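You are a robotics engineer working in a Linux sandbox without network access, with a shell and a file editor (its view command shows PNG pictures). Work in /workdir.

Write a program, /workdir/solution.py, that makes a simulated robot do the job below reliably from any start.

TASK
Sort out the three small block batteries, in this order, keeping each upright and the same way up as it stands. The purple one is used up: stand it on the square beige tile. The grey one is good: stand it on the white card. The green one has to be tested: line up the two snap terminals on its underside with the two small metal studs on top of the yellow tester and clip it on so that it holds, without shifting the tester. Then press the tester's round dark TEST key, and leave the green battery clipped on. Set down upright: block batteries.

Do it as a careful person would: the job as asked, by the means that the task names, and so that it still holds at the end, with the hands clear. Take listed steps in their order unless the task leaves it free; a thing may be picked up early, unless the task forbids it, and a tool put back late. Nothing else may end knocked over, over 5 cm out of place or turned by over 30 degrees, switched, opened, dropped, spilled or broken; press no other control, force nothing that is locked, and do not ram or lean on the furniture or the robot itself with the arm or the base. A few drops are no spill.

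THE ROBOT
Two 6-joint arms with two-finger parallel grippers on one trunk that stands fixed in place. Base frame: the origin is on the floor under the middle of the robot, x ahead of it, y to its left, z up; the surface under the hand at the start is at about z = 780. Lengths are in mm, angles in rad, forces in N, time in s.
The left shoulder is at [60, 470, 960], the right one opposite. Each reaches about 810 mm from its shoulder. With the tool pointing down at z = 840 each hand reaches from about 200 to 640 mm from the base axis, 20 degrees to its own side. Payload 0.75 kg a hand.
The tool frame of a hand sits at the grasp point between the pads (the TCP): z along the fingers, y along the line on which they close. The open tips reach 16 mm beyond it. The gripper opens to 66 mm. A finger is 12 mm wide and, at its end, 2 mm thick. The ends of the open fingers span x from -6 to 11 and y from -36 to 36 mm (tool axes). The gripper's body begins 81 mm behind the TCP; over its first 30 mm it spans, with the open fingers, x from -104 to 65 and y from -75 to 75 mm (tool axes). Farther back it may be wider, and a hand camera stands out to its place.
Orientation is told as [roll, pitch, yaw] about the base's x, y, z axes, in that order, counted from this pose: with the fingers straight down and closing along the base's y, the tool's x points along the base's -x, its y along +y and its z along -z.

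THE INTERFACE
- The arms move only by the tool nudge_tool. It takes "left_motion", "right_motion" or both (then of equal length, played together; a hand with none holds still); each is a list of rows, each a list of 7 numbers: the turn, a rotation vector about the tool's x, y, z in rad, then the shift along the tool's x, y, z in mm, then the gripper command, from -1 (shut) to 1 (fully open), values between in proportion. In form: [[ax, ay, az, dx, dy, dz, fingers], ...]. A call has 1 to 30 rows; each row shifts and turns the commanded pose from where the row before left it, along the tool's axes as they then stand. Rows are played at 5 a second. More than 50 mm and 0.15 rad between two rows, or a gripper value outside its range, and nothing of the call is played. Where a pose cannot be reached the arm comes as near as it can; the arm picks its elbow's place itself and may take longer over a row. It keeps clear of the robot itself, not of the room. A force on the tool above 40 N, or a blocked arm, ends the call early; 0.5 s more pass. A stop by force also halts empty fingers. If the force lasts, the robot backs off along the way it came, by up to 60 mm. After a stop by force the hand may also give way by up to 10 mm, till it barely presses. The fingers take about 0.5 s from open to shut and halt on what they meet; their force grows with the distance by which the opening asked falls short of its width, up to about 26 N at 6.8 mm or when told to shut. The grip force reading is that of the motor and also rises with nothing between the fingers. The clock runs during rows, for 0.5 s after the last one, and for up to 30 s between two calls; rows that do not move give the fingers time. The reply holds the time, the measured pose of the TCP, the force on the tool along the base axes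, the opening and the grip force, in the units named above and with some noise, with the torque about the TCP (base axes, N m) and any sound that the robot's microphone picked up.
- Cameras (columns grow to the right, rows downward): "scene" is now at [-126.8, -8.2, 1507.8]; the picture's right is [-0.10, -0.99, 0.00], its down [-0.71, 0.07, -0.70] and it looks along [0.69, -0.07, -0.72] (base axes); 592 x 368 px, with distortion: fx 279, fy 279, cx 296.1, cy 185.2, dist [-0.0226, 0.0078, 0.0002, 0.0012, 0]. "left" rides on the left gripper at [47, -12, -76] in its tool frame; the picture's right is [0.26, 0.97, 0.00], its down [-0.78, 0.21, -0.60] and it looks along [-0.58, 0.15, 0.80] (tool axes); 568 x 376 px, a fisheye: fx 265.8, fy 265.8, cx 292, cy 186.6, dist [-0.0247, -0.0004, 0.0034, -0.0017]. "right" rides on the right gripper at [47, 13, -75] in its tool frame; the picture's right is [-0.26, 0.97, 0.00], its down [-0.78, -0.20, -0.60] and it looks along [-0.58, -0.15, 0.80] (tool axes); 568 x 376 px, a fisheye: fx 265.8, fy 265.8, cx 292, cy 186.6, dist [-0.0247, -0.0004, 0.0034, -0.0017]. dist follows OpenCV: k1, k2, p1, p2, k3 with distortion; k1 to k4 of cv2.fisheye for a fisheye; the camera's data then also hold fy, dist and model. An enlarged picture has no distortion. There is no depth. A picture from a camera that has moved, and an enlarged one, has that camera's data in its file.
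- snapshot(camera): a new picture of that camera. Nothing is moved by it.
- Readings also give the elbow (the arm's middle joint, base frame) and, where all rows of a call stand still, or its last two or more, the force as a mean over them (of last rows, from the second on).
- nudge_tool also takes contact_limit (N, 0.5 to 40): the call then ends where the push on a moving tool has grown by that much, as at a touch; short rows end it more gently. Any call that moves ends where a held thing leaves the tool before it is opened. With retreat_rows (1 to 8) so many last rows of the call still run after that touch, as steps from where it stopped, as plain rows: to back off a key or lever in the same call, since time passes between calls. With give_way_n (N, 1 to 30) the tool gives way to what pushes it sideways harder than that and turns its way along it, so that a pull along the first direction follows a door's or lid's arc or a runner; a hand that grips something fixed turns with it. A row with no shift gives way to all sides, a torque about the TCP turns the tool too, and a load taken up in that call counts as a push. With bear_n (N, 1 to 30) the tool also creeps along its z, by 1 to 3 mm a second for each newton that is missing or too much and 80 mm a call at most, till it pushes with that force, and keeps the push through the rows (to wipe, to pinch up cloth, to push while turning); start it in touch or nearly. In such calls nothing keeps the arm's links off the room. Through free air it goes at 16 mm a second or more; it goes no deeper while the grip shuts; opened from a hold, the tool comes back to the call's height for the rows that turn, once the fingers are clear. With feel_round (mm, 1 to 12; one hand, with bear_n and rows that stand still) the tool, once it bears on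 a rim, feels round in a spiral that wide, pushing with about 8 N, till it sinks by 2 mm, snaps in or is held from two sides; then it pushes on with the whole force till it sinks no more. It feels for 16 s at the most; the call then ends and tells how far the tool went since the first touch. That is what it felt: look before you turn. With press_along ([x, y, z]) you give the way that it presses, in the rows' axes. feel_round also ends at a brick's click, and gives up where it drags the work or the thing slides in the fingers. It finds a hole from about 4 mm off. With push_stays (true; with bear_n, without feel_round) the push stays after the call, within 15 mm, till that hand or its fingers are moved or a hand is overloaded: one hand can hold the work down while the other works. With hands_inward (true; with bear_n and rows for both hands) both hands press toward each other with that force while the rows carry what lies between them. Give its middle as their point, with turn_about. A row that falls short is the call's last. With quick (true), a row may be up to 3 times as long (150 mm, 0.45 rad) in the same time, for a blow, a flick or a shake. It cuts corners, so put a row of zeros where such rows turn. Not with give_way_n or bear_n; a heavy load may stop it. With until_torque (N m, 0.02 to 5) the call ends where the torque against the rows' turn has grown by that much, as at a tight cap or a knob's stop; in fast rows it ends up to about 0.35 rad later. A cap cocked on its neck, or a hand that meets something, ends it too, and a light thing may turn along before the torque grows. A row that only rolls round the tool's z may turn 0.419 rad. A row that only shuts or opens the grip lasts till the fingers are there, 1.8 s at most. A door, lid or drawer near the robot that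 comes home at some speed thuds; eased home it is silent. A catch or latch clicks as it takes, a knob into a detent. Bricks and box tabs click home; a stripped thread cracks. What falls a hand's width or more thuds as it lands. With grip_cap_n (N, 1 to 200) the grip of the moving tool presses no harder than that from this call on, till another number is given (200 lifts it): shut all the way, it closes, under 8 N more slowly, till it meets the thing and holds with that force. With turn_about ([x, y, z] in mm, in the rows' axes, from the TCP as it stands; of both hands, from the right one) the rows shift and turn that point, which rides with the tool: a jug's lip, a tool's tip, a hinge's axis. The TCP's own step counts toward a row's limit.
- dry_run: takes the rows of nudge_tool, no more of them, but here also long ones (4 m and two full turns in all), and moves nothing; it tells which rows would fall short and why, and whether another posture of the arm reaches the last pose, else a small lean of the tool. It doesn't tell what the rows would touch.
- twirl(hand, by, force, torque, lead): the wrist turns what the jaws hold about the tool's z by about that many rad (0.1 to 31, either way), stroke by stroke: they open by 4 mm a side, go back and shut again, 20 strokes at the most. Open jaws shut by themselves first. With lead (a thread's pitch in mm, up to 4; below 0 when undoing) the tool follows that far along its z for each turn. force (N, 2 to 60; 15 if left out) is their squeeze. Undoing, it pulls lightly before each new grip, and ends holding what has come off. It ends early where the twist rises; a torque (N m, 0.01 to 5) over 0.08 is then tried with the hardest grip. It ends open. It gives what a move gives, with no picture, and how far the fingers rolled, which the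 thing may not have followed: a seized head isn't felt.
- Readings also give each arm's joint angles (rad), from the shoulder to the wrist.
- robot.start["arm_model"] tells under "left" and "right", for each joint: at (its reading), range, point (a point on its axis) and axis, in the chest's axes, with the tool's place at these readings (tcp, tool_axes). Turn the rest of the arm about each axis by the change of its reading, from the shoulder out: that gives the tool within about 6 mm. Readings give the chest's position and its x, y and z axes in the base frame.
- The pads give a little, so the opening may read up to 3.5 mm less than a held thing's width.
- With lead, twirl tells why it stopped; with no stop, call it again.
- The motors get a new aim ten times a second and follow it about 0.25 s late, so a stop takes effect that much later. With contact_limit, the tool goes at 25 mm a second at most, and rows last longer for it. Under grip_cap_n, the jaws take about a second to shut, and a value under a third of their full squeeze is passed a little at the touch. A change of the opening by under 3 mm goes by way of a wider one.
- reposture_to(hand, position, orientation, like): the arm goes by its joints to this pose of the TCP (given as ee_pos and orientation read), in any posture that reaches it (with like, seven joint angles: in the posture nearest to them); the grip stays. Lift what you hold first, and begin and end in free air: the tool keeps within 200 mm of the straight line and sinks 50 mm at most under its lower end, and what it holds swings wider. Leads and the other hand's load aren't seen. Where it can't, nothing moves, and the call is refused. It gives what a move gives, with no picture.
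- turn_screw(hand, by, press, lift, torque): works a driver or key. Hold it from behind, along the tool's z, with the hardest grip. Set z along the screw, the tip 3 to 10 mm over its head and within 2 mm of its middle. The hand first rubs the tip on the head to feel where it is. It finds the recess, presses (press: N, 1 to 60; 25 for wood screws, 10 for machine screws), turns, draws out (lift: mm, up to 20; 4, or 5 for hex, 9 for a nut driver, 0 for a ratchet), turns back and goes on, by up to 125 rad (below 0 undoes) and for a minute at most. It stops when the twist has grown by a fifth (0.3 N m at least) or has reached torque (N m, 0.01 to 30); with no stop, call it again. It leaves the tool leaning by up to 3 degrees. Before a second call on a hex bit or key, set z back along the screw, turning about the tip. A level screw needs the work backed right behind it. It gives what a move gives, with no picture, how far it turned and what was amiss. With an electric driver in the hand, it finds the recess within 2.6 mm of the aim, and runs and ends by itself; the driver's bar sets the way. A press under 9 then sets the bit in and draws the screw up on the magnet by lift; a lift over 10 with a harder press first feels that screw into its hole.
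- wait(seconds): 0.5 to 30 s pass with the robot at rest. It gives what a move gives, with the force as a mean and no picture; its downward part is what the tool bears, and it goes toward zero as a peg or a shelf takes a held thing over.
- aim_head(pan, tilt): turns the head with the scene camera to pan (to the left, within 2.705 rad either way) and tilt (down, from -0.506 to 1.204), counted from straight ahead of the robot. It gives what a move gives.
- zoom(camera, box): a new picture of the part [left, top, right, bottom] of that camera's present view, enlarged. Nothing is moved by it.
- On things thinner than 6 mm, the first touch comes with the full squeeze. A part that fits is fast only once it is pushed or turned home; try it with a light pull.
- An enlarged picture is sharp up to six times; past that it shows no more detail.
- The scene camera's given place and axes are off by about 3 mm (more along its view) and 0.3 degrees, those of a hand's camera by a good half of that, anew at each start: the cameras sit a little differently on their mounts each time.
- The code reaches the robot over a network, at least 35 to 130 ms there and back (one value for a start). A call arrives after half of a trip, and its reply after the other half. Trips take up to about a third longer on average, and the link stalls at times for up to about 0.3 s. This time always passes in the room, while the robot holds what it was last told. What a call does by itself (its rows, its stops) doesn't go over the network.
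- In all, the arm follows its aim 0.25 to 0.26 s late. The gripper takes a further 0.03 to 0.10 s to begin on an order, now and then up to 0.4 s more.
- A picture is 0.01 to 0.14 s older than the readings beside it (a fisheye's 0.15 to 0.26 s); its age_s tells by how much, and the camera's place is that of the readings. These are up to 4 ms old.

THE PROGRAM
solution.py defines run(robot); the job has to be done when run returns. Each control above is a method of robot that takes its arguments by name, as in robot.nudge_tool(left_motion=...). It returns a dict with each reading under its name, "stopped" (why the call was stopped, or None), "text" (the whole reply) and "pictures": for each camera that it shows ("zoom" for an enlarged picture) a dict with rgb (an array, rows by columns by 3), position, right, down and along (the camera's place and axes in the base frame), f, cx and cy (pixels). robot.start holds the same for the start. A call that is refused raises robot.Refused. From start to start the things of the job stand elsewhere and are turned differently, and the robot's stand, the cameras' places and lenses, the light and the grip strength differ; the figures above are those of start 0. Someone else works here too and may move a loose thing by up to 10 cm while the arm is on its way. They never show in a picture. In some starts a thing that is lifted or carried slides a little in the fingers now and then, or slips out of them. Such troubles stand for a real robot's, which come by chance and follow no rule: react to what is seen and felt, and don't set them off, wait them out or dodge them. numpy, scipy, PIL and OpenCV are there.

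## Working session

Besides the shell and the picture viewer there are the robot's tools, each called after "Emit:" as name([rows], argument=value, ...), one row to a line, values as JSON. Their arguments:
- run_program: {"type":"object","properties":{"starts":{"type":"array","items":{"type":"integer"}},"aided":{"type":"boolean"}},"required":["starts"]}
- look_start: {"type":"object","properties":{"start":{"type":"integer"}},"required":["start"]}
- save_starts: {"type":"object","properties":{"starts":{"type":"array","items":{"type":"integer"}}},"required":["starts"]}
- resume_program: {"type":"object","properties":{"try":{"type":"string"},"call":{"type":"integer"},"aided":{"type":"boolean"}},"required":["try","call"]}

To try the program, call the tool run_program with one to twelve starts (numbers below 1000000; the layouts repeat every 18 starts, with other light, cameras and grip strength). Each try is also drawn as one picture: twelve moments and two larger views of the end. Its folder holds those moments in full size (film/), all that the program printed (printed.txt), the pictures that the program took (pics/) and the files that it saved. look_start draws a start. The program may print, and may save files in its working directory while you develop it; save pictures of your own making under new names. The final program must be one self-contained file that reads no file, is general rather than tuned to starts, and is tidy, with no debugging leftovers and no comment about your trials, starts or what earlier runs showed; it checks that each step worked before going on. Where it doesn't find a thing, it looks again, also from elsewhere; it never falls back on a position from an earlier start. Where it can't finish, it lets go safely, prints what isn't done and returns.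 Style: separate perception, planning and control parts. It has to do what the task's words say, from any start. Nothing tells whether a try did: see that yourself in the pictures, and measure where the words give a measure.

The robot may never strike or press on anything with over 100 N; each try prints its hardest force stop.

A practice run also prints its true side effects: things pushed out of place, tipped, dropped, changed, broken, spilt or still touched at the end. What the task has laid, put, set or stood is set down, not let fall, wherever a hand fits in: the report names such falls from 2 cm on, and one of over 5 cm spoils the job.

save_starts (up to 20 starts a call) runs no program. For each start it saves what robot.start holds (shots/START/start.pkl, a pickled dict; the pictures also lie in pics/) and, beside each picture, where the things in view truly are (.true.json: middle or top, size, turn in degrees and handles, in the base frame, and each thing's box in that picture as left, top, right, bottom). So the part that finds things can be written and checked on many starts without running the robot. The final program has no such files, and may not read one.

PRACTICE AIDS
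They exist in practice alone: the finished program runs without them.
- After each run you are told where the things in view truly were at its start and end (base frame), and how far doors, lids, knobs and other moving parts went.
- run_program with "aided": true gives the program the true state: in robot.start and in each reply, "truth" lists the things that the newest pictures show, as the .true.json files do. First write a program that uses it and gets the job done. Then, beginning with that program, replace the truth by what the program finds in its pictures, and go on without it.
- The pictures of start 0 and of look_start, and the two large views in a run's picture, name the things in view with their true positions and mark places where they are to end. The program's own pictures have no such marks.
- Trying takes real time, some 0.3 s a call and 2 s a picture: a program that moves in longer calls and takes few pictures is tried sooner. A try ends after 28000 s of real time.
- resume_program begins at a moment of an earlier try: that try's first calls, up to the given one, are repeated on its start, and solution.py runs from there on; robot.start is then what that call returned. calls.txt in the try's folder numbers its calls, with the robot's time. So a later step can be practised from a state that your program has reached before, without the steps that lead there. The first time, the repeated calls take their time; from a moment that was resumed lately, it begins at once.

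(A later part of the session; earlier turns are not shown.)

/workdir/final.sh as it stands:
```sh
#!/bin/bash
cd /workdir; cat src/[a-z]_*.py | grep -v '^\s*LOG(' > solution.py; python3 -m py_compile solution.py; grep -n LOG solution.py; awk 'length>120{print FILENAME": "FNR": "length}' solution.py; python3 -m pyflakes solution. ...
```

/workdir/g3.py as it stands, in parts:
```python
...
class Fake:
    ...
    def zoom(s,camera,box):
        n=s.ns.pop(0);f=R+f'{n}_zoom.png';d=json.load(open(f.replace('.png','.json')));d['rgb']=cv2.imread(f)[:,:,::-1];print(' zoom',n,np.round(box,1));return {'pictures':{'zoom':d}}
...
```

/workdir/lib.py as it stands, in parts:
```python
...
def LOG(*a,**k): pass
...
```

Emit:
run_program(starts=[68,69,70,71,72,73,74,75,76,77,78,79])

```text
start 68: the program ran to its end; ended at 233 s after 189 calls; force stops 0; side effects: none; picture: runs/021_start68/film.png
truly, at the start (base frame, mm): purple block battery middle [393.0, 78.0, 803.0], turned 19.0 degrees; ceramic tile middle [409.0, 221.0, 784.0], turned 55.0 degrees; grey block battery middle [462.0, -199.0, 803.0], turned 85.0 degrees; job card middle [454.0, -284.0, 780.0], turned 42.0 degrees; fuse and battery tester middle [472.0, -38.0, 795.0], turned -58.0 degrees; test key middle [502.0, -45.0, 806.0], slid to -0.0 (shut 0.0, open 2.0); green block battery middle [460.0, -160.0, 803.0], turned 180.0 degrees; spare 2 A fuse middle [560.0, -155.0, 783.0], turned 144.0 degrees; spare 5 A fuse middle [600.0, -155.0, 783.0], turned -160.0 degrees; relay board middle [630.0, -240.0, 788.0], turned 166.0 degrees; sleeved earth link middle [601.0, 63.0, 783.0], turned -161.0 degrees; spare heat sink middle [580.0, 260.0, 791.0], turned -90.0 degrees
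truly, at the end (base frame, mm): purple block battery middle [410.0, 221.0, 811.0], turned 40.0 degrees; ceramic tile middle [409.0, 221.0, 784.0], turned 55.0 degrees; grey block battery middle [453.0, -284.0, 804.0], turned 40.0 degrees; job card middle [454.0, -284.0, 780.0], turned 42.0 degrees; fuse and battery tester middle [472.0, -39.0, 795.0], turned -58.0 degrees; test key middle [502.0, -46.0, 806.0], slid to -0.0 (shut 0.0, open 2.0); bass speaker box middle [610.0, -638.0, 814.0], turned 180.0 degrees; button board middle [630.0, 630.0, 786.0], turned -163.0 degrees; paste spreader middle [600.0, 430.0, 784.0], turned 156.0 degrees; cord cover plate middle [672.0, -467.0, 818.0], turned 164.0 degrees; thermal paste tin middle [565.0, 345.0, 789.0], turned 180.0 degrees; sleeved mains lead middle [688.0, -445.0, 826.0]; ink pad middle [690.0, 730.0, 785.0], turned -167.0 degrees
truly, parts that move: test key slides from 0 (shut) to 2 (open) mm: -0 at the start, -0 to 1.5 on the way, -0 at the end; board holder jaw slides from 0 (shut) to 22 (open) mm: -0 at the start, -0 to -0 on the way, -0 at the end
The job is done.

start 69: the program ran to its end; ended at 228 s after 201 calls; force stops 0; side effects: none; picture: runs/021_start69/film.png
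truly, at the start (base frame, mm): purple block battery middle [507.0, 53.0, 803.0], turned -161.0 degrees; ceramic tile middle [442.0, 239.0, 784.0], turned 112.0 degrees; grey block battery middle [390.0, -288.0, 803.0], turned -45.0 degrees; job card middle [384.0, -468.0, 780.0], turned 170.0 degrees; fuse and battery tester middle [427.0, -99.0, 795.0], turned 94.0 degrees; test key middle [404.0, -79.0, 806.0], slid to -0.0 (shut 0.0, open 2.0); sleeved earth link middle [601.0, 13.0, 783.0], turned -161.0 degrees; green block battery middle [460.0, -210.0, 803.0], turned 180.0 degrees; spare heat sink middle [580.0, 210.0, 791.0], turned -90.0 degrees; tuner board middle [620.0, 96.0, 786.0], turned 180.0 degrees; thermal paste tin middle [565.0, 295.0, 789.0], turned 180.0 degrees; solder reel middle [694.0, -10.0, 813.0], turned 180.0 degrees; brass wool pot middle [710.0, -100.0, 800.0], turned 180.0 degrees
truly, at the end (base frame, mm): purple block battery middle [443.0, 237.0, 811.0], turned -160.0 degrees; ceramic tile middle [442.0, 239.0, 784.0], turned 112.0 degrees; grey block battery middle [387.0, -467.0, 804.0], turned -80.0 degrees; job card middle [384.0, -468.0, 780.0], turned 170.0 degrees; fuse and battery tester middle [426.0, -100.0, 795.0], turned 94.0 degrees; test key middle [403.0, -79.0, 806.0], slid to -0.0 (shut 0.0, open 2.0); bass speaker box middle [610.0, -688.0, 814.0], turned 180.0 degrees; button board middle [630.0, 580.0, 786.0], turned -163.0 degrees; cord cover plate middle [672.0, -517.0, 818.0], turned 164.0 degrees; paste spreader middle [600.0, 380.0, 784.0], turned 156.0 degrees; ink pad middle [690.0, 680.0, 785.0], turned -167.0 degrees; mains connector middle [703.0, -468.0, 808.0], turned 180.0 degrees; thermal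 paste tin middle [565.0, 295.0, 789.0], turned 180.0 degrees
truly, parts that move: test key slides from 0 (shut) to 2 (open) mm: -0 at the start, -0 to 1.5 on the way, -0 at the end; board holder jaw slides from 0 (shut) to 22 (open) mm: -0 at the start, -0 to -0 on the way, -0 at the end
The job is done.

start 70: the program ran to its end; ended at 301 s after 266 calls; force stops 0; side effects: none; picture: runs/021_start70/film.png
truly, at the start (base frame, mm): purple block battery middle [389.0, 111.0, 803.0], turned 54.0 degrees; ceramic tile middle [456.0, 293.0, 784.0], turned -167.0 degrees; grey block battery middle [503.0, -289.0, 803.0], turned 109.0 degrees; job card middle [397.0, -410.0, 780.0], turned 41.0 degrees; fuse and battery tester middle [462.0, -62.0, 795.0], turned 36.0 degrees; test key middle [467.0, -31.0, 806.0], slid to -0.0 (shut 0.0, open 2.0); green block battery middle [460.0, -160.0, 803.0], turned 180.0 degrees; spare 5 A fuse middle [600.0, -155.0, 783.0], turned -160.0 degrees; relay board middle [630.0, -240.0, 788.0], turned 166.0 degrees; sleeved mains lead middle [688.0, -445.0, 826.0]; cord cover plate middle [672.0, -467.0, 818.0], turned 164.0 degrees; mains connector middle [703.0, -418.0, 808.0], turned 180.0 degrees; board holder jaw middle [770.0, -179.0, 822.0], slid to -0.0 (shut 0.0, open 22.0); board holder middle [770.0, -230.0, 800.0], turned 180.0 degrees; brass wool pot middle [710.0, -50.0, 800.0], turned 180.0 degrees; sleeved earth link middle [601.0, 63.0, 783.0], turned -161.0 degrees
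truly, at the end (base frame, mm): purple block battery middle [459.0, 291.0, 811.0], turned 60.0 degrees; ceramic tile middle [456.0, 293.0, 784.0], turned -167.0 degrees; grey block battery middle [397.0, -409.0, 804.0], turned 101.0 degrees; job card middle [397.0, -410.0, 780.0], turned 41.0 degrees; fuse and battery tester middle [374.0, -54.0, 795.0], turned 38.0 degrees; test key middle [378.0, -23.0, 806.0], slid to -0.0 (shut 0.0, open 2.0); bass speaker box middle [610.0, -638.0, 814.0], turned 180.0 degrees; button board middle [630.0, 630.0, 786.0], turned -163.0 degrees; paste spreader middle [600.0, 430.0, 784.0], turned 156.0 degrees; cord cover plate middle [672.0, -467.0, 818.0], turned 164.0 degrees; thermal paste tin middle [565.0, 345.0, 789.0], turned 180.0 degrees; ink pad middle [690.0, 730.0, 785.0], turned -167.0 degrees; flux brush middle [405.0, -990.0, 786.0], turned 180.0 degrees
truly, parts that move: test key slides from 0 (shut) to 2 (open) mm: -0 at the start, -0 to 1.5 on the way, -0 at the end; board holder jaw slides from 0 (shut) to 22 (open) mm: -0 at the start, -0 to -0 on the way, -0 at the end
Trouble: the tester is not where it was.
The job is done.

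start 71: the program ran to its end; ended at 224 s after 192 calls; force stops 0; side effects: none; picture: runs/021_start71/film.png
truly, at the start (base frame, mm): purple block battery middle [488.0, 247.0, 803.0], turned 128.0 degrees; ceramic tile middle [382.0, 212.0, 784.0], turned 171.0 degrees; grey block battery middle [414.0, -203.0, 803.0], turned 4.0 degrees; job card middle [372.0, -274.0, 780.0], turned -28.0 degrees; fuse and battery tester middle [453.0, -11.0, 795.0], turned -86.0 degrees; test key middle [477.0, -31.0, 806.0], slid to -0.0 (shut 0.0, open 2.0); green block battery middle [460.0, -110.0, 803.0], turned 180.0 degrees; sleeved earth link middle [601.0, 113.0, 783.0], turned -161.0 degrees; tuner board middle [620.0, 196.0, 786.0], turned 180.0 degrees; spare heat sink middle [580.0, 310.0, 791.0], turned -90.0 degrees; relay board middle [630.0, -190.0, 788.0], turned 166.0 degrees; solder reel middle [694.0, 90.0, 813.0], turned 180.0 degrees; thermal paste tin middle [565.0, 395.0, 789.0], turned 180.0 degrees; brass wool pot middle [710.0, 0.0, 800.0], turned 180.0 degrees
truly, at the end (base frame, mm): purple block battery middle [383.0, 210.0, 811.0], turned 141.0 degrees; ceramic tile middle [382.0, 212.0, 784.0], turned 171.0 degrees; grey block battery middle [373.0, -275.0, 804.0], turned -60.0 degrees; job card middle [372.0, -274.0, 780.0], turned -28.0 degrees; fuse and battery tester middle [453.0, -11.0, 795.0], turned -86.0 degrees; test key middle [477.0, -31.0, 806.0], slid to -0.0 (shut 0.0, open 2.0); bass speaker box middle [610.0, -588.0, 814.0], turned 180.0 degrees; paste spreader middle [600.0, 480.0, 784.0], turned 156.0 degrees; thermal paste tin middle [565.0, 395.0, 789.0], turned 180.0 degrees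; button board middle [630.0, 680.0, 786.0], turned -163.0 degrees; flux brush middle [405.0, -940.0, 786.0], turned 180.0 degrees; cord cover plate middle [672.0, -417.0, 818.0], turned 164.0 degrees; spare heat sink middle [580.0, 310.0, 791.0], turned -90.0 degrees; sleeved mains lead middle [688.0, -395.0, 826.0]
truly, parts that move: test key slides from 0 (shut) to 2 (open) mm: -0 at the start, -0 to 1.5 on the way, -0 at the end; board holder jaw slides from 0 (shut) to 22 (open) mm: -0 at the start, -0 to -0 on the way, -0 at the end
The job is done.

start 72: the program ran to its end; ended at 229 s after 194 calls; force stops 0; side effects: none; picture: runs/021_start72/film.png
truly, at the start (base frame, mm): purple block battery middle [443.0, 288.0, 803.0], turned -97.0 degrees; ceramic tile middle [310.0, 207.0, 784.0], turned 115.0 degrees; grey block battery middle [432.0, -216.0, 803.0], turned -76.0 degrees; job card middle [356.0, -297.0, 780.0], turned 100.0 degrees; fuse and battery tester middle [435.0, -1.0, 795.0], turned 72.0 degrees; test key middle [421.0, 27.0, 806.0], slid to -0.0 (shut 0.0, open 2.0); green block battery middle [460.0, -160.0, 803.0], turned 180.0 degrees; sleeved earth link middle [601.0, 63.0, 783.0], turned -161.0 degrees; spare heat sink middle [580.0, 260.0, 791.0], turned -90.0 degrees; tuner board middle [620.0, 146.0, 786.0], turned 180.0 degrees; thermal paste tin middle [565.0, 345.0, 789.0], turned 180.0 degrees; solder reel middle [694.0, 40.0, 813.0], turned 180.0 degrees; relay board middle [630.0, -240.0, 788.0], turned 166.0 degrees
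truly, at the end (base frame, mm): purple block battery middle [312.0, 204.0, 811.0], turned -121.0 degrees; ceramic tile middle [310.0, 207.0, 784.0], turned 115.0 degrees; grey block battery middle [355.0, -296.0, 804.0], turned -59.0 degrees; job card middle [356.0, -297.0, 780.0], turned 100.0 degrees; fuse and battery tester middle [435.0, -1.0, 795.0], turned 72.0 degrees; test key middle [421.0, 26.0, 806.0], slid to -0.0 (shut 0.0, open 2.0); bass speaker box middle [610.0, -638.0, 814.0], turned 180.0 degrees; button board middle [630.0, 630.0, 786.0], turned -163.0 degrees; paste spreader middle [600.0, 430.0, 784.0], turned 156.0 degrees; cord cover plate middle [672.0, -467.0, 818.0], turned 164.0 degrees; thermal paste tin middle [565.0, 345.0, 789.0], turned 180.0 degrees; ink pad middle [690.0, 730.0, 785.0], turned -167.0 degrees; flux brush middle [405.0, -990.0, 786.0], turned 180.0 degrees
truly, parts that move: test key slides from 0 (shut) to 2 (open) mm: -0 at the start, -0 to 1.5 on the way, -0 at the end; board holder jaw slides from 0 (shut) to 22 (open) mm: -0 at the start, -0 to -0 on the way, -0 at the end
The job is done.

start 73: the program ran to its end; ended at 224 s after 195 calls; force stops 0; side effects: none; picture: runs/021_start73/film.png
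truly, at the start (base frame, mm): purple block battery middle [340.0, 185.0, 803.0], turned -52.0 degrees; ceramic tile middle [391.0, 300.0, 784.0], turned -42.0 degrees; grey block battery middle [328.0, -145.0, 803.0], turned 67.0 degrees; job card middle [304.0, -257.0, 780.0], turned -130.0 degrees; fuse and battery tester middle [397.0, -3.0, 795.0], turned 163.0 degrees; test key middle [370.0, -18.0, 806.0], slid to -0.0 (shut 0.0, open 2.0); green block battery middle [410.0, -110.0, 803.0], turned 180.0 degrees; spare 2 A fuse middle [510.0, -105.0, 783.0], turned 144.0 degrees; spare 5 A fuse middle [550.0, -105.0, 783.0], turned -160.0 degrees; relay board middle [580.0, -190.0, 788.0], turned 166.0 degrees; sleeved earth link middle [551.0, 113.0, 783.0], turned -161.0 degrees; spare heat sink middle [530.0, 310.0, 791.0], turned -90.0 degrees; brass wool pot middle [660.0, 0.0, 800.0], turned 180.0 degrees; board holder jaw middle [720.0, -129.0, 822.0], slid to -0.0 (shut 0.0, open 22.0); tuner board middle [570.0, 196.0, 786.0], turned 180.0 degrees; mains connector middle [653.0, -368.0, 808.0], turned 180.0 degrees
truly, at the end (base frame, mm): purple block battery middle [393.0, 298.0, 811.0], turned -40.0 degrees; ceramic tile middle [391.0, 300.0, 784.0], turned -42.0 degrees; grey block battery middle [303.0, -256.0, 804.0], turned 39.0 degrees; job card middle [304.0, -257.0, 780.0], turned -130.0 degrees; fuse and battery tester middle [397.0, -3.0, 795.0], turned 163.0 degrees; test key middle [370.0, -18.0, 806.0], slid to -0.0 (shut 0.0, open 2.0); bass speaker box middle [560.0, -588.0, 814.0], turned 180.0 degrees; paste spreader middle [550.0, 480.0, 784.0], turned 156.0 degrees; button board middle [580.0, 680.0, 786.0], turned -163.0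 degrees; thermal paste tin middle [515.0, 395.0, 789.0], turned 180.0 degrees; cord cover plate middle [622.0, -417.0, 818.0], turned 164.0 degrees; spare heat sink middle [530.0, 310.0, 791.0], turned -90.0 degrees; sleeved mains lead middle [638.0, -395.0, 826.0]; flux brush middle [355.0, -940.0, 786.0], turned 180.0 degrees; backlight strip middle [655.0, 430.0, 787.0], turned 180.0 degrees; ink pad middle [640.0, 780.0, 785.0], turned -167.0 degrees
truly, parts that move: test key slides from 0 (shut) to 2 (open) mm: -0 at the start, -0 to 1.5 on the way, -0 at the end; board holder jaw slides from 0 (shut) to 22 (open) mm: -0 at the start, -0 to -0 on the way, -0 at the end
The job is done.

start 74: the program ran to its end; ended at 232 s after 198 calls; force stops 0; side effects: none; picture: runs/021_start74/film.png
truly, at the start (base frame, mm): purple block battery middle [419.0, 186.0, 803.0], turned 140.0 degrees; ceramic tile middle [273.0, 297.0, 784.0], turned 77.0 degrees; grey block battery middle [316.0, -255.0, 803.0], turned -66.0 degrees; job card middle [271.0, -361.0, 780.0], turned 148.0 degrees; fuse and battery tester middle [322.0, 49.0, 795.0], turned 8.0 degrees; test key middle [341.0, 74.0, 806.0], slid to -0.0 (shut 0.0, open 2.0); green block battery middle [410.0, -160.0, 803.0], turned 180.0 degrees; sleeved earth link middle [551.0, 63.0, 783.0], turned -161.0 degrees; spare heat sink middle [530.0, 260.0, 791.0], turned -90.0 degrees; tuner board middle [570.0, 146.0, 786.0], turned 180.0 degrees; spare 2 A fuse middle [510.0, -155.0, 783.0], turned 144.0 degrees; spare 5 A fuse middle [550.0, -155.0, 783.0], turned -160.0 degrees; thermal paste tin middle [515.0, 345.0, 789.0], turned 180.0 degrees; solder reel middle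 [644.0, 40.0, 813.0], turned 180.0 degrees; relay board middle [580.0, -240.0, 788.0], turned 166.0 degrees; brass wool pot middle [660.0, -50.0, 800.0], turned 180.0 degrees
truly, at the end (base frame, mm): purple block battery middle [274.0, 296.0, 811.0], turned 140.0 degrees; ceramic tile middle [273.0, 297.0, 784.0], turned 77.0 degrees; grey block battery middle [272.0, -360.0, 804.0], turned -60.0 degrees; job card middle [271.0, -361.0, 780.0], turned 148.0 degrees; fuse and battery tester middle [322.0, 49.0, 795.0], turned 8.0 degrees; test key middle [340.0, 74.0, 806.0], slid to -0.0 (shut 0.0, open 2.0); bass speaker box middle [560.0, -638.0, 814.0], turned 180.0 degrees; button board middle [580.0, 630.0, 786.0], turned -163.0 degrees; cord cover plate middle [622.0, -467.0, 818.0], turned 164.0 degrees; paste spreader middle [550.0, 430.0, 784.0], turned 156.0 degrees; thermal paste tin middle [515.0, 345.0, 789.0], turned 180.0 degrees; ink pad middle [640.0, 730.0, 785.0], turned -167.0 degrees; mains connector middle [653.0, -418.0, 808.0], turned 180.0 degrees; backlight strip middle [655.0, 380.0, 787.0], turned 180.0 degrees; flux brush middle [355.0, -990.0, 786.0], turned 180.0 degrees; spare heat sink middle [530.0, 260.0, 791.0], turned -90.0 degrees
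truly, parts that move: test key slides from 0 (shut) to 2 (open) mm: -0 at the start, -0 to 1.5 on the way, -0 at the end; board holder jaw slides from 0 (shut) to 22 (open) mm: -0 at the start, -0 to -0 on the way, -0 at the end
The job is done.

start 75: the program ran to its end; ended at 224 s after 192 calls; force stops 0; side effects: none; picture: runs/021_start75/film.png
truly, at the start (base frame, mm): purple block battery middle [375.0, 145.0, 803.0], turned -111.0 degrees; ceramic tile middle [384.0, 284.0, 784.0], turned 149.0 degrees; grey block battery middle [382.0, -340.0, 803.0], turned -178.0 degrees; job card middle [297.0, -378.0, 780.0], turned 8.0 degrees; fuse and battery tester middle [284.0, 22.0, 795.0], turned 15.0 degrees; test key middle [300.0, 49.0, 806.0], slid to -0.0 (shut 0.0, open 2.0); sleeved earth link middle [551.0, 63.0, 783.0], turned -161.0 degrees; green block battery middle [410.0, -160.0, 803.0], turned 180.0 degrees; tuner board middle [570.0, 146.0, 786.0], turned 180.0 degrees; spare heat sink middle [530.0, 260.0, 791.0], turned -90.0 degrees; solder reel middle [644.0, 40.0, 813.0], turned 180.0 degrees; brass wool pot middle [660.0, -50.0, 800.0], turned 180.0 degrees; thermal paste tin middle [515.0, 345.0, 789.0], turned 180.0 degrees; relay board middle [580.0, -240.0, 788.0], turned 166.0 degrees; soldering iron middle [750.0, -15.0, 825.0], turned -90.0 degrees; cord cover plate middle [622.0, -467.0, 818.0], turned 164.0 degrees
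truly, at the end (base frame, mm): purple block battery middle [385.0, 282.0, 811.0], turned -120.0 degrees; ceramic tile middle [384.0, 284.0, 784.0], turned 149.0 degrees; grey block battery middle [298.0, -378.0, 804.0], turned -160.0 degrees; job card middle [297.0, -378.0, 780.0], turned 8.0 degrees; fuse and battery tester middle [284.0, 22.0, 795.0], turned 15.0 degrees; test key middle [300.0, 49.0, 806.0], slid to -0.0 (shut 0.0, open 2.0); bass speaker box middle [560.0, -638.0, 814.0], turned 180.0 degrees; button board middle [580.0, 630.0, 786.0], turned -163.0 degrees; paste spreader middle [550.0, 430.0, 784.0], turned 156.0 degrees; cord cover plate middle [622.0, -467.0, 818.0], turned 164.0 degrees; thermal paste tin middle [515.0, 345.0, 789.0], turned 180.0 degrees; ink pad middle [640.0, 730.0, 785.0], turned -167.0 degrees; backlight strip middle [655.0, 380.0, 787.0], turned 180.0 degrees; spare heat sink middle [530.0, 260.0, 791.0], turned -90.0 degrees
truly, parts that move: test key slides from 0 (shut) to 2 (open) mm: -0 at the start, -0 to 1.5 on the way, -0 at the end; board holder jaw slides from 0 (shut) to 22 (open) mm: -0 at the start, -0 to -0 on the way, -0 at the end
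The job is done.

start 76: the program ran to its end; ended at 247 s after 199 calls; force stops 0; side effects: none; picture: runs/021_start76/film.png
truly, at the start (base frame, mm): purple block battery middle [509.0, 91.0, 803.0], turned -70.0 degrees; ceramic tile middle [467.0, 300.0, 784.0], turned 39.0 degrees; grey block battery middle [441.0, -228.0, 803.0], turned -83.0 degrees; job card middle [377.0, -375.0, 780.0], turned -114.0 degrees; fuse and battery tester middle [462.0, -25.0, 795.0], turned -36.0 degrees; test key middle [493.0, -20.0, 806.0], slid to -0.0 (shut 0.0, open 2.0); green block battery middle [510.0, -160.0, 803.0], turned 180.0 degrees; sleeved earth link middle [651.0, 63.0, 783.0], turned -161.0 degrees; spare heat sink middle [630.0, 260.0, 791.0], turned -90.0 degrees; tuner board middle [670.0, 146.0, 786.0], turned 180.0 degrees
truly, at the end (base frame, mm): purple block battery middle [469.0, 299.0, 811.0], turned -40.0 degrees; ceramic tile middle [467.0, 300.0, 784.0], turned 39.0 degrees; grey block battery middle [377.0, -376.0, 804.0], turned -80.0 degrees; job card middle [377.0, -375.0, 780.0], turned -114.0 degrees; fuse and battery tester middle [462.0, -24.0, 795.0], turned -35.0 degrees; test key middle [493.0, -19.0, 806.0], slid to -0.0 (shut 0.0, open 2.0); bass speaker box middle [660.0, -638.0, 814.0], turned 180.0 degrees; button board middle [680.0, 630.0, 786.0], turned -163.0 degrees; paste spreader middle [650.0, 430.0, 784.0], turned 156.0 degrees; thermal paste tin middle [615.0, 345.0, 789.0], turned 180.0 degrees; cord cover plate middle [722.0, -467.0, 818.0], turned 164.0 degrees; flux brush middle [455.0, -990.0, 786.0], turned 180.0 degrees
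truly, parts that move: test key slides from 0 (shut) to 2 (open) mm: -0 at the start, -0 to 1.1 on the way, -0 at the end; board holder jaw slides from 0 (shut) to 22 (open) mm: -0 at the start, -0 to -0 on the way, -0 at the end
The job is done.

start 77: the program ran to its end; ended at 234 s after 192 calls; force stops 0; side effects: none; picture: runs/021_start77/film.png
truly, at the start (base frame, mm): purple block battery middle [508.0, 115.0, 803.0], turned -24.0 degrees; ceramic tile middle [386.0, 183.0, 784.0], turned -53.0 degrees; grey block battery middle [439.0, -210.0, 803.0], turned 57.0 degrees; job card middle [370.0, -380.0, 780.0], turned -148.0 degrees; fuse and battery tester middle [553.0, -98.0, 795.0], turned 41.0 degrees; test key middle [555.0, -67.0, 806.0], slid to -0.0 (shut 0.0, open 2.0); green block battery middle [510.0, -210.0, 803.0], turned 180.0 degrees
truly, at the end (base frame, mm): purple block battery middle [388.0, 182.0, 811.0], turned -40.0 degrees; ceramic tile middle [386.0, 183.0, 784.0], turned -53.0 degrees; grey block battery middle [370.0, -379.0, 804.0], turned 20.0 degrees; job card middle [370.0, -380.0, 780.0], turned -148.0 degrees; fuse and battery tester middle [553.0, -98.0, 795.0], turned 41.0 degrees; test key middle [556.0, -67.0, 806.0], slid to -0.0 (shut 0.0, open 2.0); bass speaker box middle [660.0, -688.0, 814.0], turned 180.0 degrees; button board middle [680.0, 580.0, 786.0], turned -163.0 degrees; cord cover plate middle [722.0, -517.0, 818.0], turned 164.0 degrees; paste spreader middle [650.0, 380.0, 784.0], turned 156.0 degrees
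truly, parts that move: test key slides from 0 (shut) to 2 (open) mm: -0 at the start, -0 to 1.5 on the way, -0 at the end; board holder jaw slides from 0 (shut) to 22 (open) mm: -0 at the start, -0 to -0 on the way, -0 at the end
The job is done.

start 78: the program ran to its end; ended at 307 s after 263 calls; force stops 0; side effects: none; picture: runs/021_start78/film.png
truly, at the start (base frame, mm): purple block battery middle [375.0, 64.0, 803.0], turned -120.0 degrees; ceramic tile middle [397.0, 236.0, 784.0], turned 65.0 degrees; grey block battery middle [482.0, -347.0, 803.0], turned -13.0 degrees; job card middle [320.0, -322.0, 780.0], turned 77.0 degrees; fuse and battery tester middle [396.0, -115.0, 795.0], turned 12.0 degrees; test key middle [413.0, -89.0, 806.0], slid to -0.0 (shut 0.0, open 2.0); green block battery middle [460.0, -210.0, 803.0], turned 180.0 degrees; sleeved earth link middle [601.0, 13.0, 783.0], turned -161.0 degrees; spare heat sink middle [580.0, 210.0, 791.0], turned -90.0 degrees; relay board middle [630.0, -290.0, 788.0], turned 166.0 degrees; tuner board middle [620.0, 96.0, 786.0], turned 180.0 degrees
truly, at the end (base frame, mm): purple block battery middle [397.0, 236.0, 811.0], turned -120.0 degrees; ceramic tile middle [397.0, 236.0, 784.0], turned 65.0 degrees; grey block battery middle [320.0, -321.0, 804.0], turned -60.0 degrees; job card middle [320.0, -322.0, 780.0], turned 77.0 degrees; fuse and battery tester middle [379.0, -32.0, 795.0], turned 12.0 degrees; test key middle [397.0, -6.0, 806.0], slid to -0.0 (shut 0.0, open 2.0); bass speaker box middle [610.0, -688.0, 814.0], turned 180.0 degrees; button board middle [630.0, 580.0, 786.0], turned -163.0 degrees; cord cover plate middle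 [672.0, -517.0, 818.0], turned 164.0 degrees; paste spreader middle [600.0, 380.0, 784.0], turned 156.0 degrees; ink pad middle [690.0, 680.0, 785.0], turned -167.0 degrees; thermal paste tin middle [565.0, 295.0, 789.0], turned 180.0 degrees
truly, parts that move: test key slides from 0 (shut) to 2 (open) mm: -0 at the start, -0 to 1.5 on the way, -0 at the end; board holder jaw slides from 0 (shut) to 22 (open) mm: -0 at the start, -0 to -0 on the way, -0 at the end
Trouble: the tester is not where it was.
The job is done.

start 79: the program ran to its end; ended at 238 s after 199 calls; force stops 0; side effects: none; picture: runs/021_start79/film.png
truly, at the start (base frame, mm): purple block battery middle [397.0, 72.0, 803.0], turned 141.0 degrees; ceramic tile middle [468.0, 245.0, 784.0], turned 170.0 degrees; grey block battery middle [549.0, -184.0, 803.0], turned -116.0 degrees; job card middle [468.0, -457.0, 780.0], turned 123.0 degrees; fuse and battery tester middle [462.0, -37.0, 795.0], turned -32.0 degrees; green block battery middle [510.0, -210.0, 803.0], turned 180.0 degrees; spare heat sink middle [630.0, 210.0, 791.0], turned -90.0 degrees; sleeved earth link middle [651.0, 13.0, 783.0], turned -161.0 degrees; thermal paste tin middle [615.0, 295.0, 789.0], turned 180.0 degrees; tuner board middle [670.0, 96.0, 786.0], turned 180.0 degrees
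truly, at the end (base frame, mm): purple block battery middle [469.0, 243.0, 811.0], turned 140.0 degrees; ceramic tile middle [468.0, 245.0, 784.0], turned 170.0 degrees; grey block battery middle [471.0, -458.0, 804.0], turned -160.0 degrees; job card middle [468.0, -457.0, 780.0], turned 123.0 degrees; fuse and battery tester middle [462.0, -37.0, 795.0], turned -32.0 degrees; test key middle [492.0, -30.0, 806.0], slid to -0.0 (shut 0.0, open 2.0); bass speaker box middle [660.0, -688.0, 814.0], turned 180.0 degrees; button board middle [680.0, 580.0, 786.0], turned -163.0 degrees; cord cover plate middle [722.0, -517.0, 818.0], turned 164.0 degrees
truly, parts that move: test key slides from 0 (shut) to 2 (open) mm: -0 at the start, -0 to 1.5 on the way, -0 at the end; board holder jaw slides from 0 (shut) to 22 (open) mm: -0 at the start, -0 to -0 on the way, -0 at the end
The job is done.
```

```bash
cd /workdir && for s in 70 78 76; do echo "== $s"; ls runs/021_start$s/film | tr '\n' ' '; echo; done; tail -32 runs/021_start76/calls.txt | tr '\n' ';'; echo; ls runs/021_start76/pics | grep png | tail -12 | tr '\n' ' '; echo; tail -32 runs/021_start77/calls.txt | tr '\n' ';'
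python3 - <<'E'
from PIL import Image, ImageDraw
import glob
W=Image.new('RGB',(4*420,4*270))
for r,s in enumerate((70,78)):
    fs=sorted(glob.glob(f'runs/021_start{s}/film/*.png'))[4:12]
    for i,f in enumerate(fs):
        im=Image.open(f).convert('RGB');w,h=im.size;im=im.crop((int(.2*w),int(.15*h),int(.8*w),int(.75*h))).resize((418,268))
        ImageDraw.Draw(im).text((3,3),f'{s} '+f.split('/')[-1],fill=(255,255,0))
        W.paste(im,((i%4)*420,(2*r+i//4)*270))
W.save('pics/m.png')
E
```

```text
== 70
00_0s.png 01_35s.png 02_62s.png 03_79s.png 04_97s.png 05_121s.png 06_141s.png 07_177s.png 08_207s.png 09_234s.png 10_274s.png 11_301s.png 
== 78
00_0s.png 01_35s.png 02_56s.png 03_79s.png 04_92s.png 05_116s.png 06_137s.png 07_167s.png 08_197s.png 09_236s.png 10_267s.png 11_307s.png 
== 76
00_0s.png 01_11s.png 02_51s.png 03_69s.png 04_86s.png 05_101s.png 06_127s.png 07_146s.png 08_173s.png 09_204s.png 10_230s.png 11_247s.png 
168 207.7 s zoom;169 214.8 s nudge_tool;170 215.9 s wait;171 216.0 s zoom;172 218.0 s nudge_tool;173 219.0 s nudge_tool;174 220.1 s nudge_tool;175 221.2 s wait;176 221.3 s zoom;177 222.3 s nudge_tool;178 223.3 s nudge_tool;179 224.4 s nudge_tool;180 225.4 s nudge_tool;181 226.4 s nudge_tool;182 227.5 s nudge_tool;183 228.5 s nudge_tool;184 229.5 s nudge_tool;185 230.6 s nudge_tool;186 231.6 s nudge_tool;187 232.6 s nudge_tool;188 233.7 s nudge_tool;189 234.7 s nudge_tool;190 237.2 s nudge_tool;191 243.2 s nudge_tool;192 244.3 s aim_head;193 244.5 s snapshot;194 244.6 s zoom;195 244.8 s zoom;196 245.0 s zoom;197 245.3 s zoom;198 245.9 s zoom;199 246.6 s zoom;
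191_zoom.png 192_zoom.png 193_zoom.png 196_zoom.png 202_zoom.png 221_scene.png 222_zoom.png 223_zoom.png 224_zoom.png 225_zoom.png 226_zoom.png 227_zoom.png 
161 196.5 s zoom;162 197.1 s zoom;163 204.0 s nudge_tool;164 205.1 s wait;165 205.2 s zoom;166 207.2 s nudge_tool;167 208.2 s nudge_tool;168 209.2 s nudge_tool;169 210.3 s wait;170 210.4 s zoom;171 211.3 s nudge_tool;172 212.3 s nudge_tool;173 213.3 s nudge_tool;174 214.3 s nudge_tool;175 215.3 s nudge_tool;176 216.5 s nudge_tool;177 217.5 s nudge_tool;178 218.5 s nudge_tool;179 219.5 s nudge_tool;180 220.5 s nudge_tool;181 221.5 s nudge_tool;182 222.5 s nudge_tool;183 224.9 s nudge_tool;184 230.8 s nudge_tool;185 231.9 s aim_head;186 232.0 s snapshot;187 232.1 s zoom;188 232.3 s zoom;189 232.4 s zoom;190 232.8 s zoom;191 233.4 s zoom;192 234.0 s zoom;
```

View /workdir/pics/m.png

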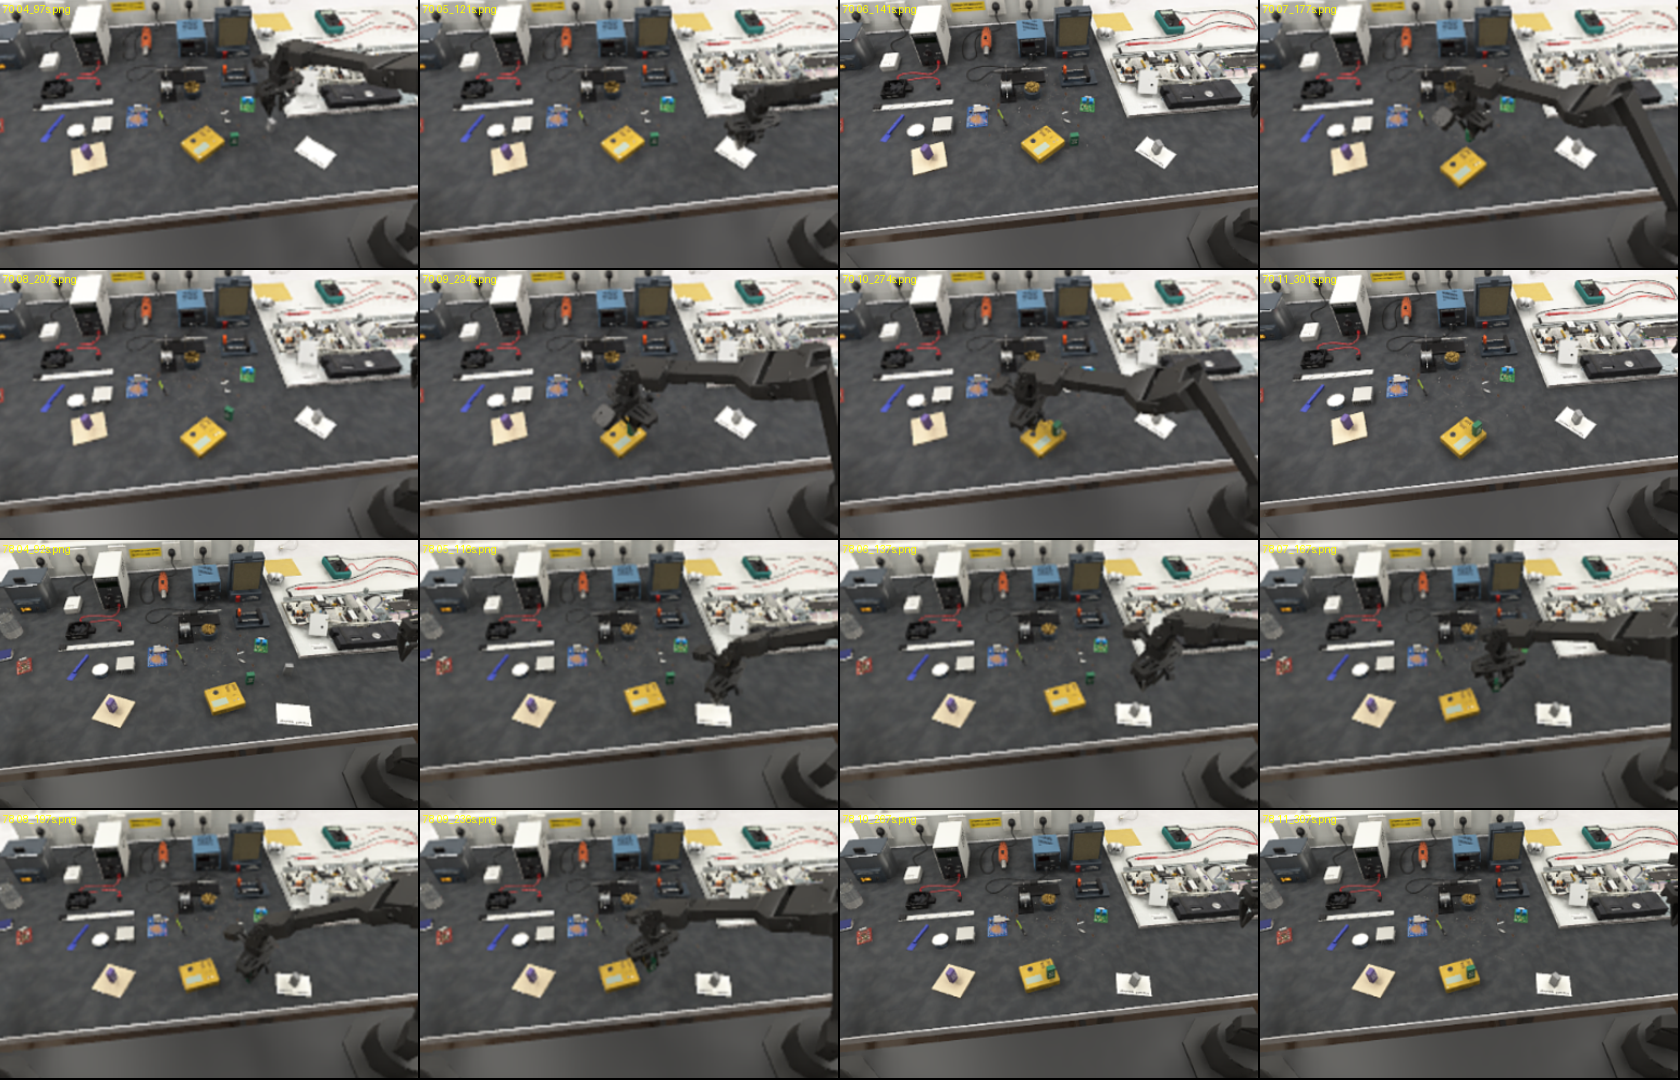

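```bash
cd /workdir && cat build.sh kp.py src/dev_log.py; ./build.sh log
```

```text
#!/bin/bash
cd /workdir; cat src/[a-z]_*.py $(for x in "$@"; do echo src/dev_$x.py; done) > solution.py; python3 -m py_compile solution.py
from lib import *
np.set_printoptions(precision=1)
for d in sys.argv[1:]:
    L=loadlog('runs/'+d)['log'];k=[i for i,e in enumerate(L) if e['tag']=='key'][0]
    i=max(j for j in range(k) if L[j]['tag']=='look');print(d,'lean',np.degrees(tool_angles(L[i]['pose'])),'err',L[i]['error']*D57)
    s=None;tr=None
    for e in L[i:k+1]:
        if e['tag']=='send': s=e
        if e['tag']=='call' and e['truth']: tr={t['name']:t for t in e['truth']}
        if e['tag']=='press': print('  ',e['call'],e['miss'][:3],e['pushing'],'F',s['force'],'gap',s['gap'],tr and tr.get('test key',{}).get('centre'),tr and {k:v for k,v in tr.get('test key',{}).items() if 'slid' in k or 'at' == k})

import pickle, traceback
_LOG=[]
def LOG(tag,**kw):
    if 'arm' in kw:
        a=kw.pop('arm');kw.update(side=a.side,aim=a.aim.copy(),joints=a.joints.copy(),reading=a.reading.copy(),pose=a.pose,ways=a.ways.copy(),gap=a.gap,force=a.force,
            torque=a.reply[a.side+'_ft_torque'],t=a.reply['time_s'],text=a.reply['text'],stopped=a.reply['stopped'],truth=a.reply.get('truth'))
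    if 'picture' in kw:
        p=kw['picture'];d=dict(p.__dict__);d['rgb']=cv2.imencode('.png',p.rgb.astype(np.uint8))[1];d['hidden']=cv2.imencode('.png',p.hidden)[1];kw['picture']=d
    if 'shape' in kw: kw['shape']=kw['shape'].name
    if 'fit' in kw: kw['fit']=kw['fit'] and dict(kw['fit'].__dict__)
    _LOG.append(dict(tag=tag,call=_N[0],**kw))
    D=np.array([1,1,1,57,57,57])
    if tag=='held':
        if kw['held'] is None: print(' unseen in hand',_N)
        elif np.abs(difference(kw['before'],kw['held'])*D).max()>3.5: print(' slid',_N,difference(kw['before'],kw['held'])*D)
    if tag in('clip','key'): print(' ',tag,_N,kw['off']*D,kw.get('pushing'),kw['heard'])
    if tag=='print': print(' print',_N,{k:round(float(v),2) for k,v in kw.items()})
    if tag=='miss': print(' miss',_N,kw['miss']*D)
_N=[0]
class _Proxy:
    def __init__(s,r): s._r=r;s.start=r.start;s.Refused=r.Refused
    def __getattr__(s,n):
        f=getattr(s._r,n)
        def g(**kw):
            _N[0]+=1;r=f(**kw)
            extra=[l for l in r['text'].split('\n') if not l.startswith(('time_s','left_','right_','chest','head pan')) and l.strip() and 'joints allow' not in l and 'stops so far' not in l] if n not in('zoom','snapshot') else []
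            _LOG.append(dict(tag='call',call=_N[0],name=n,t=r.get('time_s'),extra=extra,truth=r.get('truth'),kw=kw))
            if extra and extra not in(['heard: snap'],['heard: click']): print('  [%d %s] %s'%(_N[0],n,' | '.join(extra)[:300]))
            return r
        return g
np.set_printoptions(precision=1,suppress=True,linewidth=200)
_run=run
def run(robot):
    try: _run(_Proxy(robot))
    except Exception: traceback.print_exc()
    finally: pickle.dump(dict(log=_LOG,model=robot.start['arm_model'],truth=robot.start.get('truth')),open('data.pkl','wb'))
```

Emit:
run_program(starts=[76], aided=true)

```text
start 76: the program ran to its end; ended at 246 s after 205 calls; force stops 0; side effects: none; picture: runs/022_start76/film.png
truly, at the start (base frame, mm): purple block battery middle [509.0, 91.0, 803.0], turned -70.0 degrees; ceramic tile middle [467.0, 300.0, 784.0], turned 39.0 degrees; grey block battery middle [441.0, -228.0, 803.0], turned -83.0 degrees; job card middle [377.0, -375.0, 780.0], turned -114.0 degrees; fuse and battery tester middle [462.0, -25.0, 795.0], turned -36.0 degrees; test key middle [493.0, -20.0, 806.0], slid to -0.0 (shut 0.0, open 2.0); green block battery middle [510.0, -160.0, 803.0], turned 180.0 degrees; sleeved earth link middle [651.0, 63.0, 783.0], turned -161.0 degrees; spare heat sink middle [630.0, 260.0, 791.0], turned -90.0 degrees; tuner board middle [670.0, 146.0, 786.0], turned 180.0 degrees
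truly, at the end (base frame, mm): purple block battery middle [469.0, 299.0, 811.0], turned -59.0 degrees; ceramic tile middle [467.0, 300.0, 784.0], turned 39.0 degrees; grey block battery middle [378.0, -375.0, 804.0], turned -80.0 degrees; job card middle [377.0, -375.0, 780.0], turned -114.0 degrees; fuse and battery tester middle [462.0, -25.0, 795.0], turned -36.0 degrees; test key middle [493.0, -20.0, 806.0], slid to -0.0 (shut 0.0, open 2.0); bass speaker box middle [660.0, -638.0, 814.0], turned 180.0 degrees; button board middle [680.0, 630.0, 786.0], turned -163.0 degrees; paste spreader middle [650.0, 430.0, 784.0], turned 156.0 degrees; thermal paste tin middle [615.0, 345.0, 789.0], turned 180.0 degrees; cord cover plate middle [722.0, -467.0, 818.0], turned 164.0 degrees; flux brush middle [455.0, -990.0, 786.0], turned 180.0 degrees
truly, parts that move: test key slides from 0 (shut) to 2 (open) mm: -0 at the start, -0 to 1.5 on the way, -0 at the end; board holder jaw slides from 0 (shut) to 22 (open) mm: -0 at the start, -0 to -0 on the way, -0 at the end
 slid [32] [-0.8  0.   2.6 -0.   4.8 -0. ]
 slid [40] [ 0.6 -0.2  4.5  0.2  8.1 -0.1]
  clip [163] [ 0.2 -0.2  1.2  0.4 -0.2  0.2] 0.0 heard: snap
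  key [194] [ 1.7  1.1 -2.5  0.5 -0.4 -0.4] None heard: click
The job is done.
```

```bash
cd /workdir; grep -c "LOG(" solution.py; ./final.sh; cmp solution.py final_v2.py && echo "solution.py = final_v2"; python3 kp.py 022_start76; ls runs | tail -3; python3 - <<'E'
from PIL import Image, ImageDraw
fs=['runs/021_start76/pics/196_zoom.png','runs/021_start76/pics/202_zoom.png','runs/021_start76/film/10_230s.png','runs/021_start76/pics/224_zoom.png']
W=Image.new('RGB',(1200,800))
for i,f in enumerate(fs):
    im=Image.open(f).convert('RGB');im.thumbnail((598,398));ImageDraw.Draw(im).text((3,3),f[-16:],fill=(255,0,0));W.paste(im,((i%2)*600,(i//2)*400))
W.save('pics/m.png')
E
```

```text
14
solution.py = final_v2
022_start76 lean [ -0.5 -25.6  69.2] err [-3.3  6.9 -0.6 -1.3 -1.5  4.1]
   183 [ 0.1  0.2 10.7] 0.0 F [-0.2  0.   5. ] gap 0.0 [493.0, -20.0, 806.0] {}
   184 [-0.7  0.6  8.7] 0.0 F [-3.3 -2.4  5.2] gap 0.0 [493.0, -20.0, 806.0] {}
   185 [-0.4 -0.1  7.5] 0.0 F [3.  3.8 5.4] gap 0.0 [493.0, -20.0, 806.0] {}
   186 [ 0.  -1.3  1.6] 0.0 F [-6.8 -6.3  1.4] gap 0.0 [493.0, -20.0, 806.0] {}
   187 [-1.8  0.2 -0.6] 0.0 F [-10.4 -10.8   2.8] gap 0.0 [493.0, -20.0, 806.0] {}
   188 [-1.4  0.1 -1.4] 0.0 F [-19.4 -15.5   3.8] gap 0.0 [493.0, -20.0, 805.0] {}
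   189 [ 1.4  1.6 -1.1] 0.0 F [-5.7 -4.5  6. ] gap 0.0 [493.0, -20.0, 806.0] {}
   190 [ 1.5  1.2 -2.3] 2.0 F [-16.1 -11.3   4.9] gap 0.0 [493.0, -20.0, 805.0] {}
   191 [ 1.6  1.1 -2.4] 0.0 F [5.2 4.6 8.4] gap 0.0 [493.0, -20.0, 805.0] {}
   192 [ 1.6  1.1 -2.5] 2.0 F [-5.6 -3.7  8.9] gap 0.0 [493.0, -20.0, 805.0] {}
   193 [ 1.7  1.  -2.5] 4.0 F [ 0.   0.4 12.2] gap 0.0 [493.0, -20.0, 805.0] {}
   194 [ 1.7  1.  -2.5] 6.0 F [-5.6 -3.5 12.3] gap 0.0 [493.0, -20.0, 805.0] {}
021_start78
021_start79
022_start76
```

View /workdir/pics/m.png

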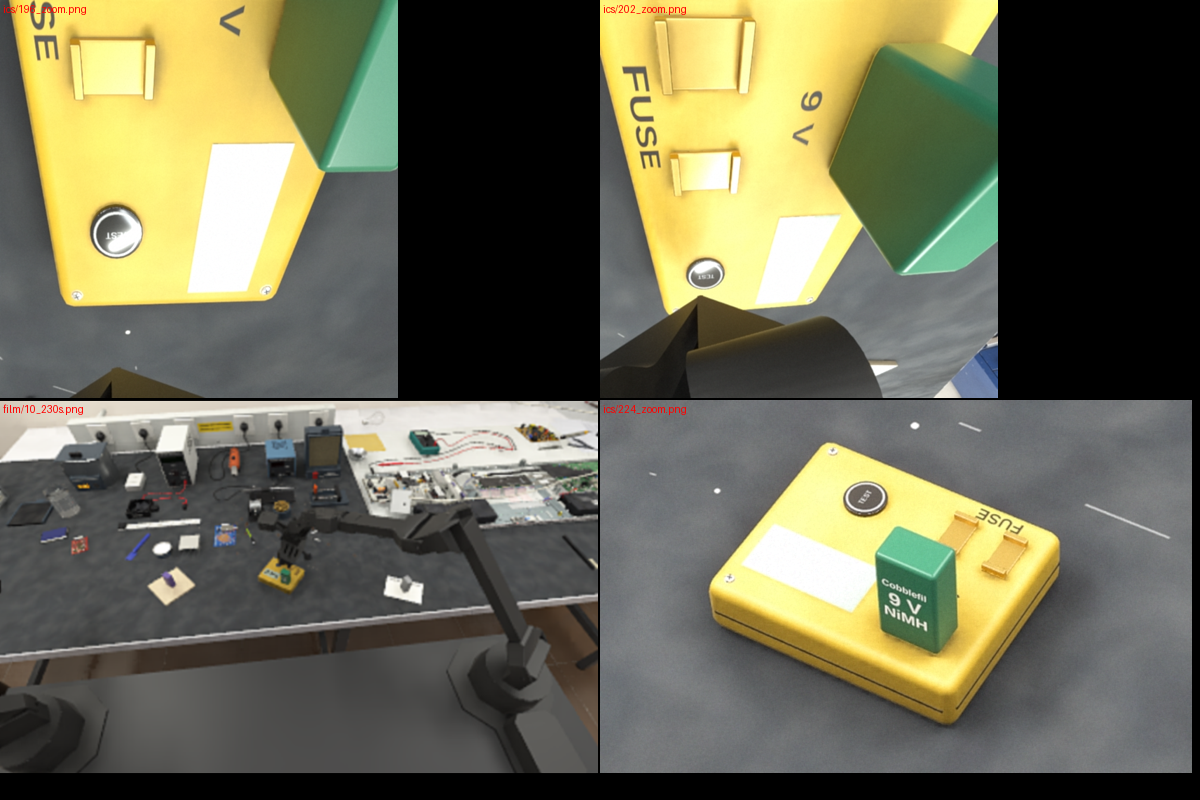

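```bash
cd /workdir && cat > solution.py <<'E'
def run(robot):
    print(robot.start["text"])
    print([t for t in robot.start.get("truth") or [] if "test" in t["name"]])
    robot.zoom(camera="right", box=[220, 150, 370, 300])
    r = robot.zoom(camera="scene", box=[255, 150, 305, 195])
    print([t for t in r.get("truth") or [] if "test" in t["name"]])
E
```

```text
(no output)
```

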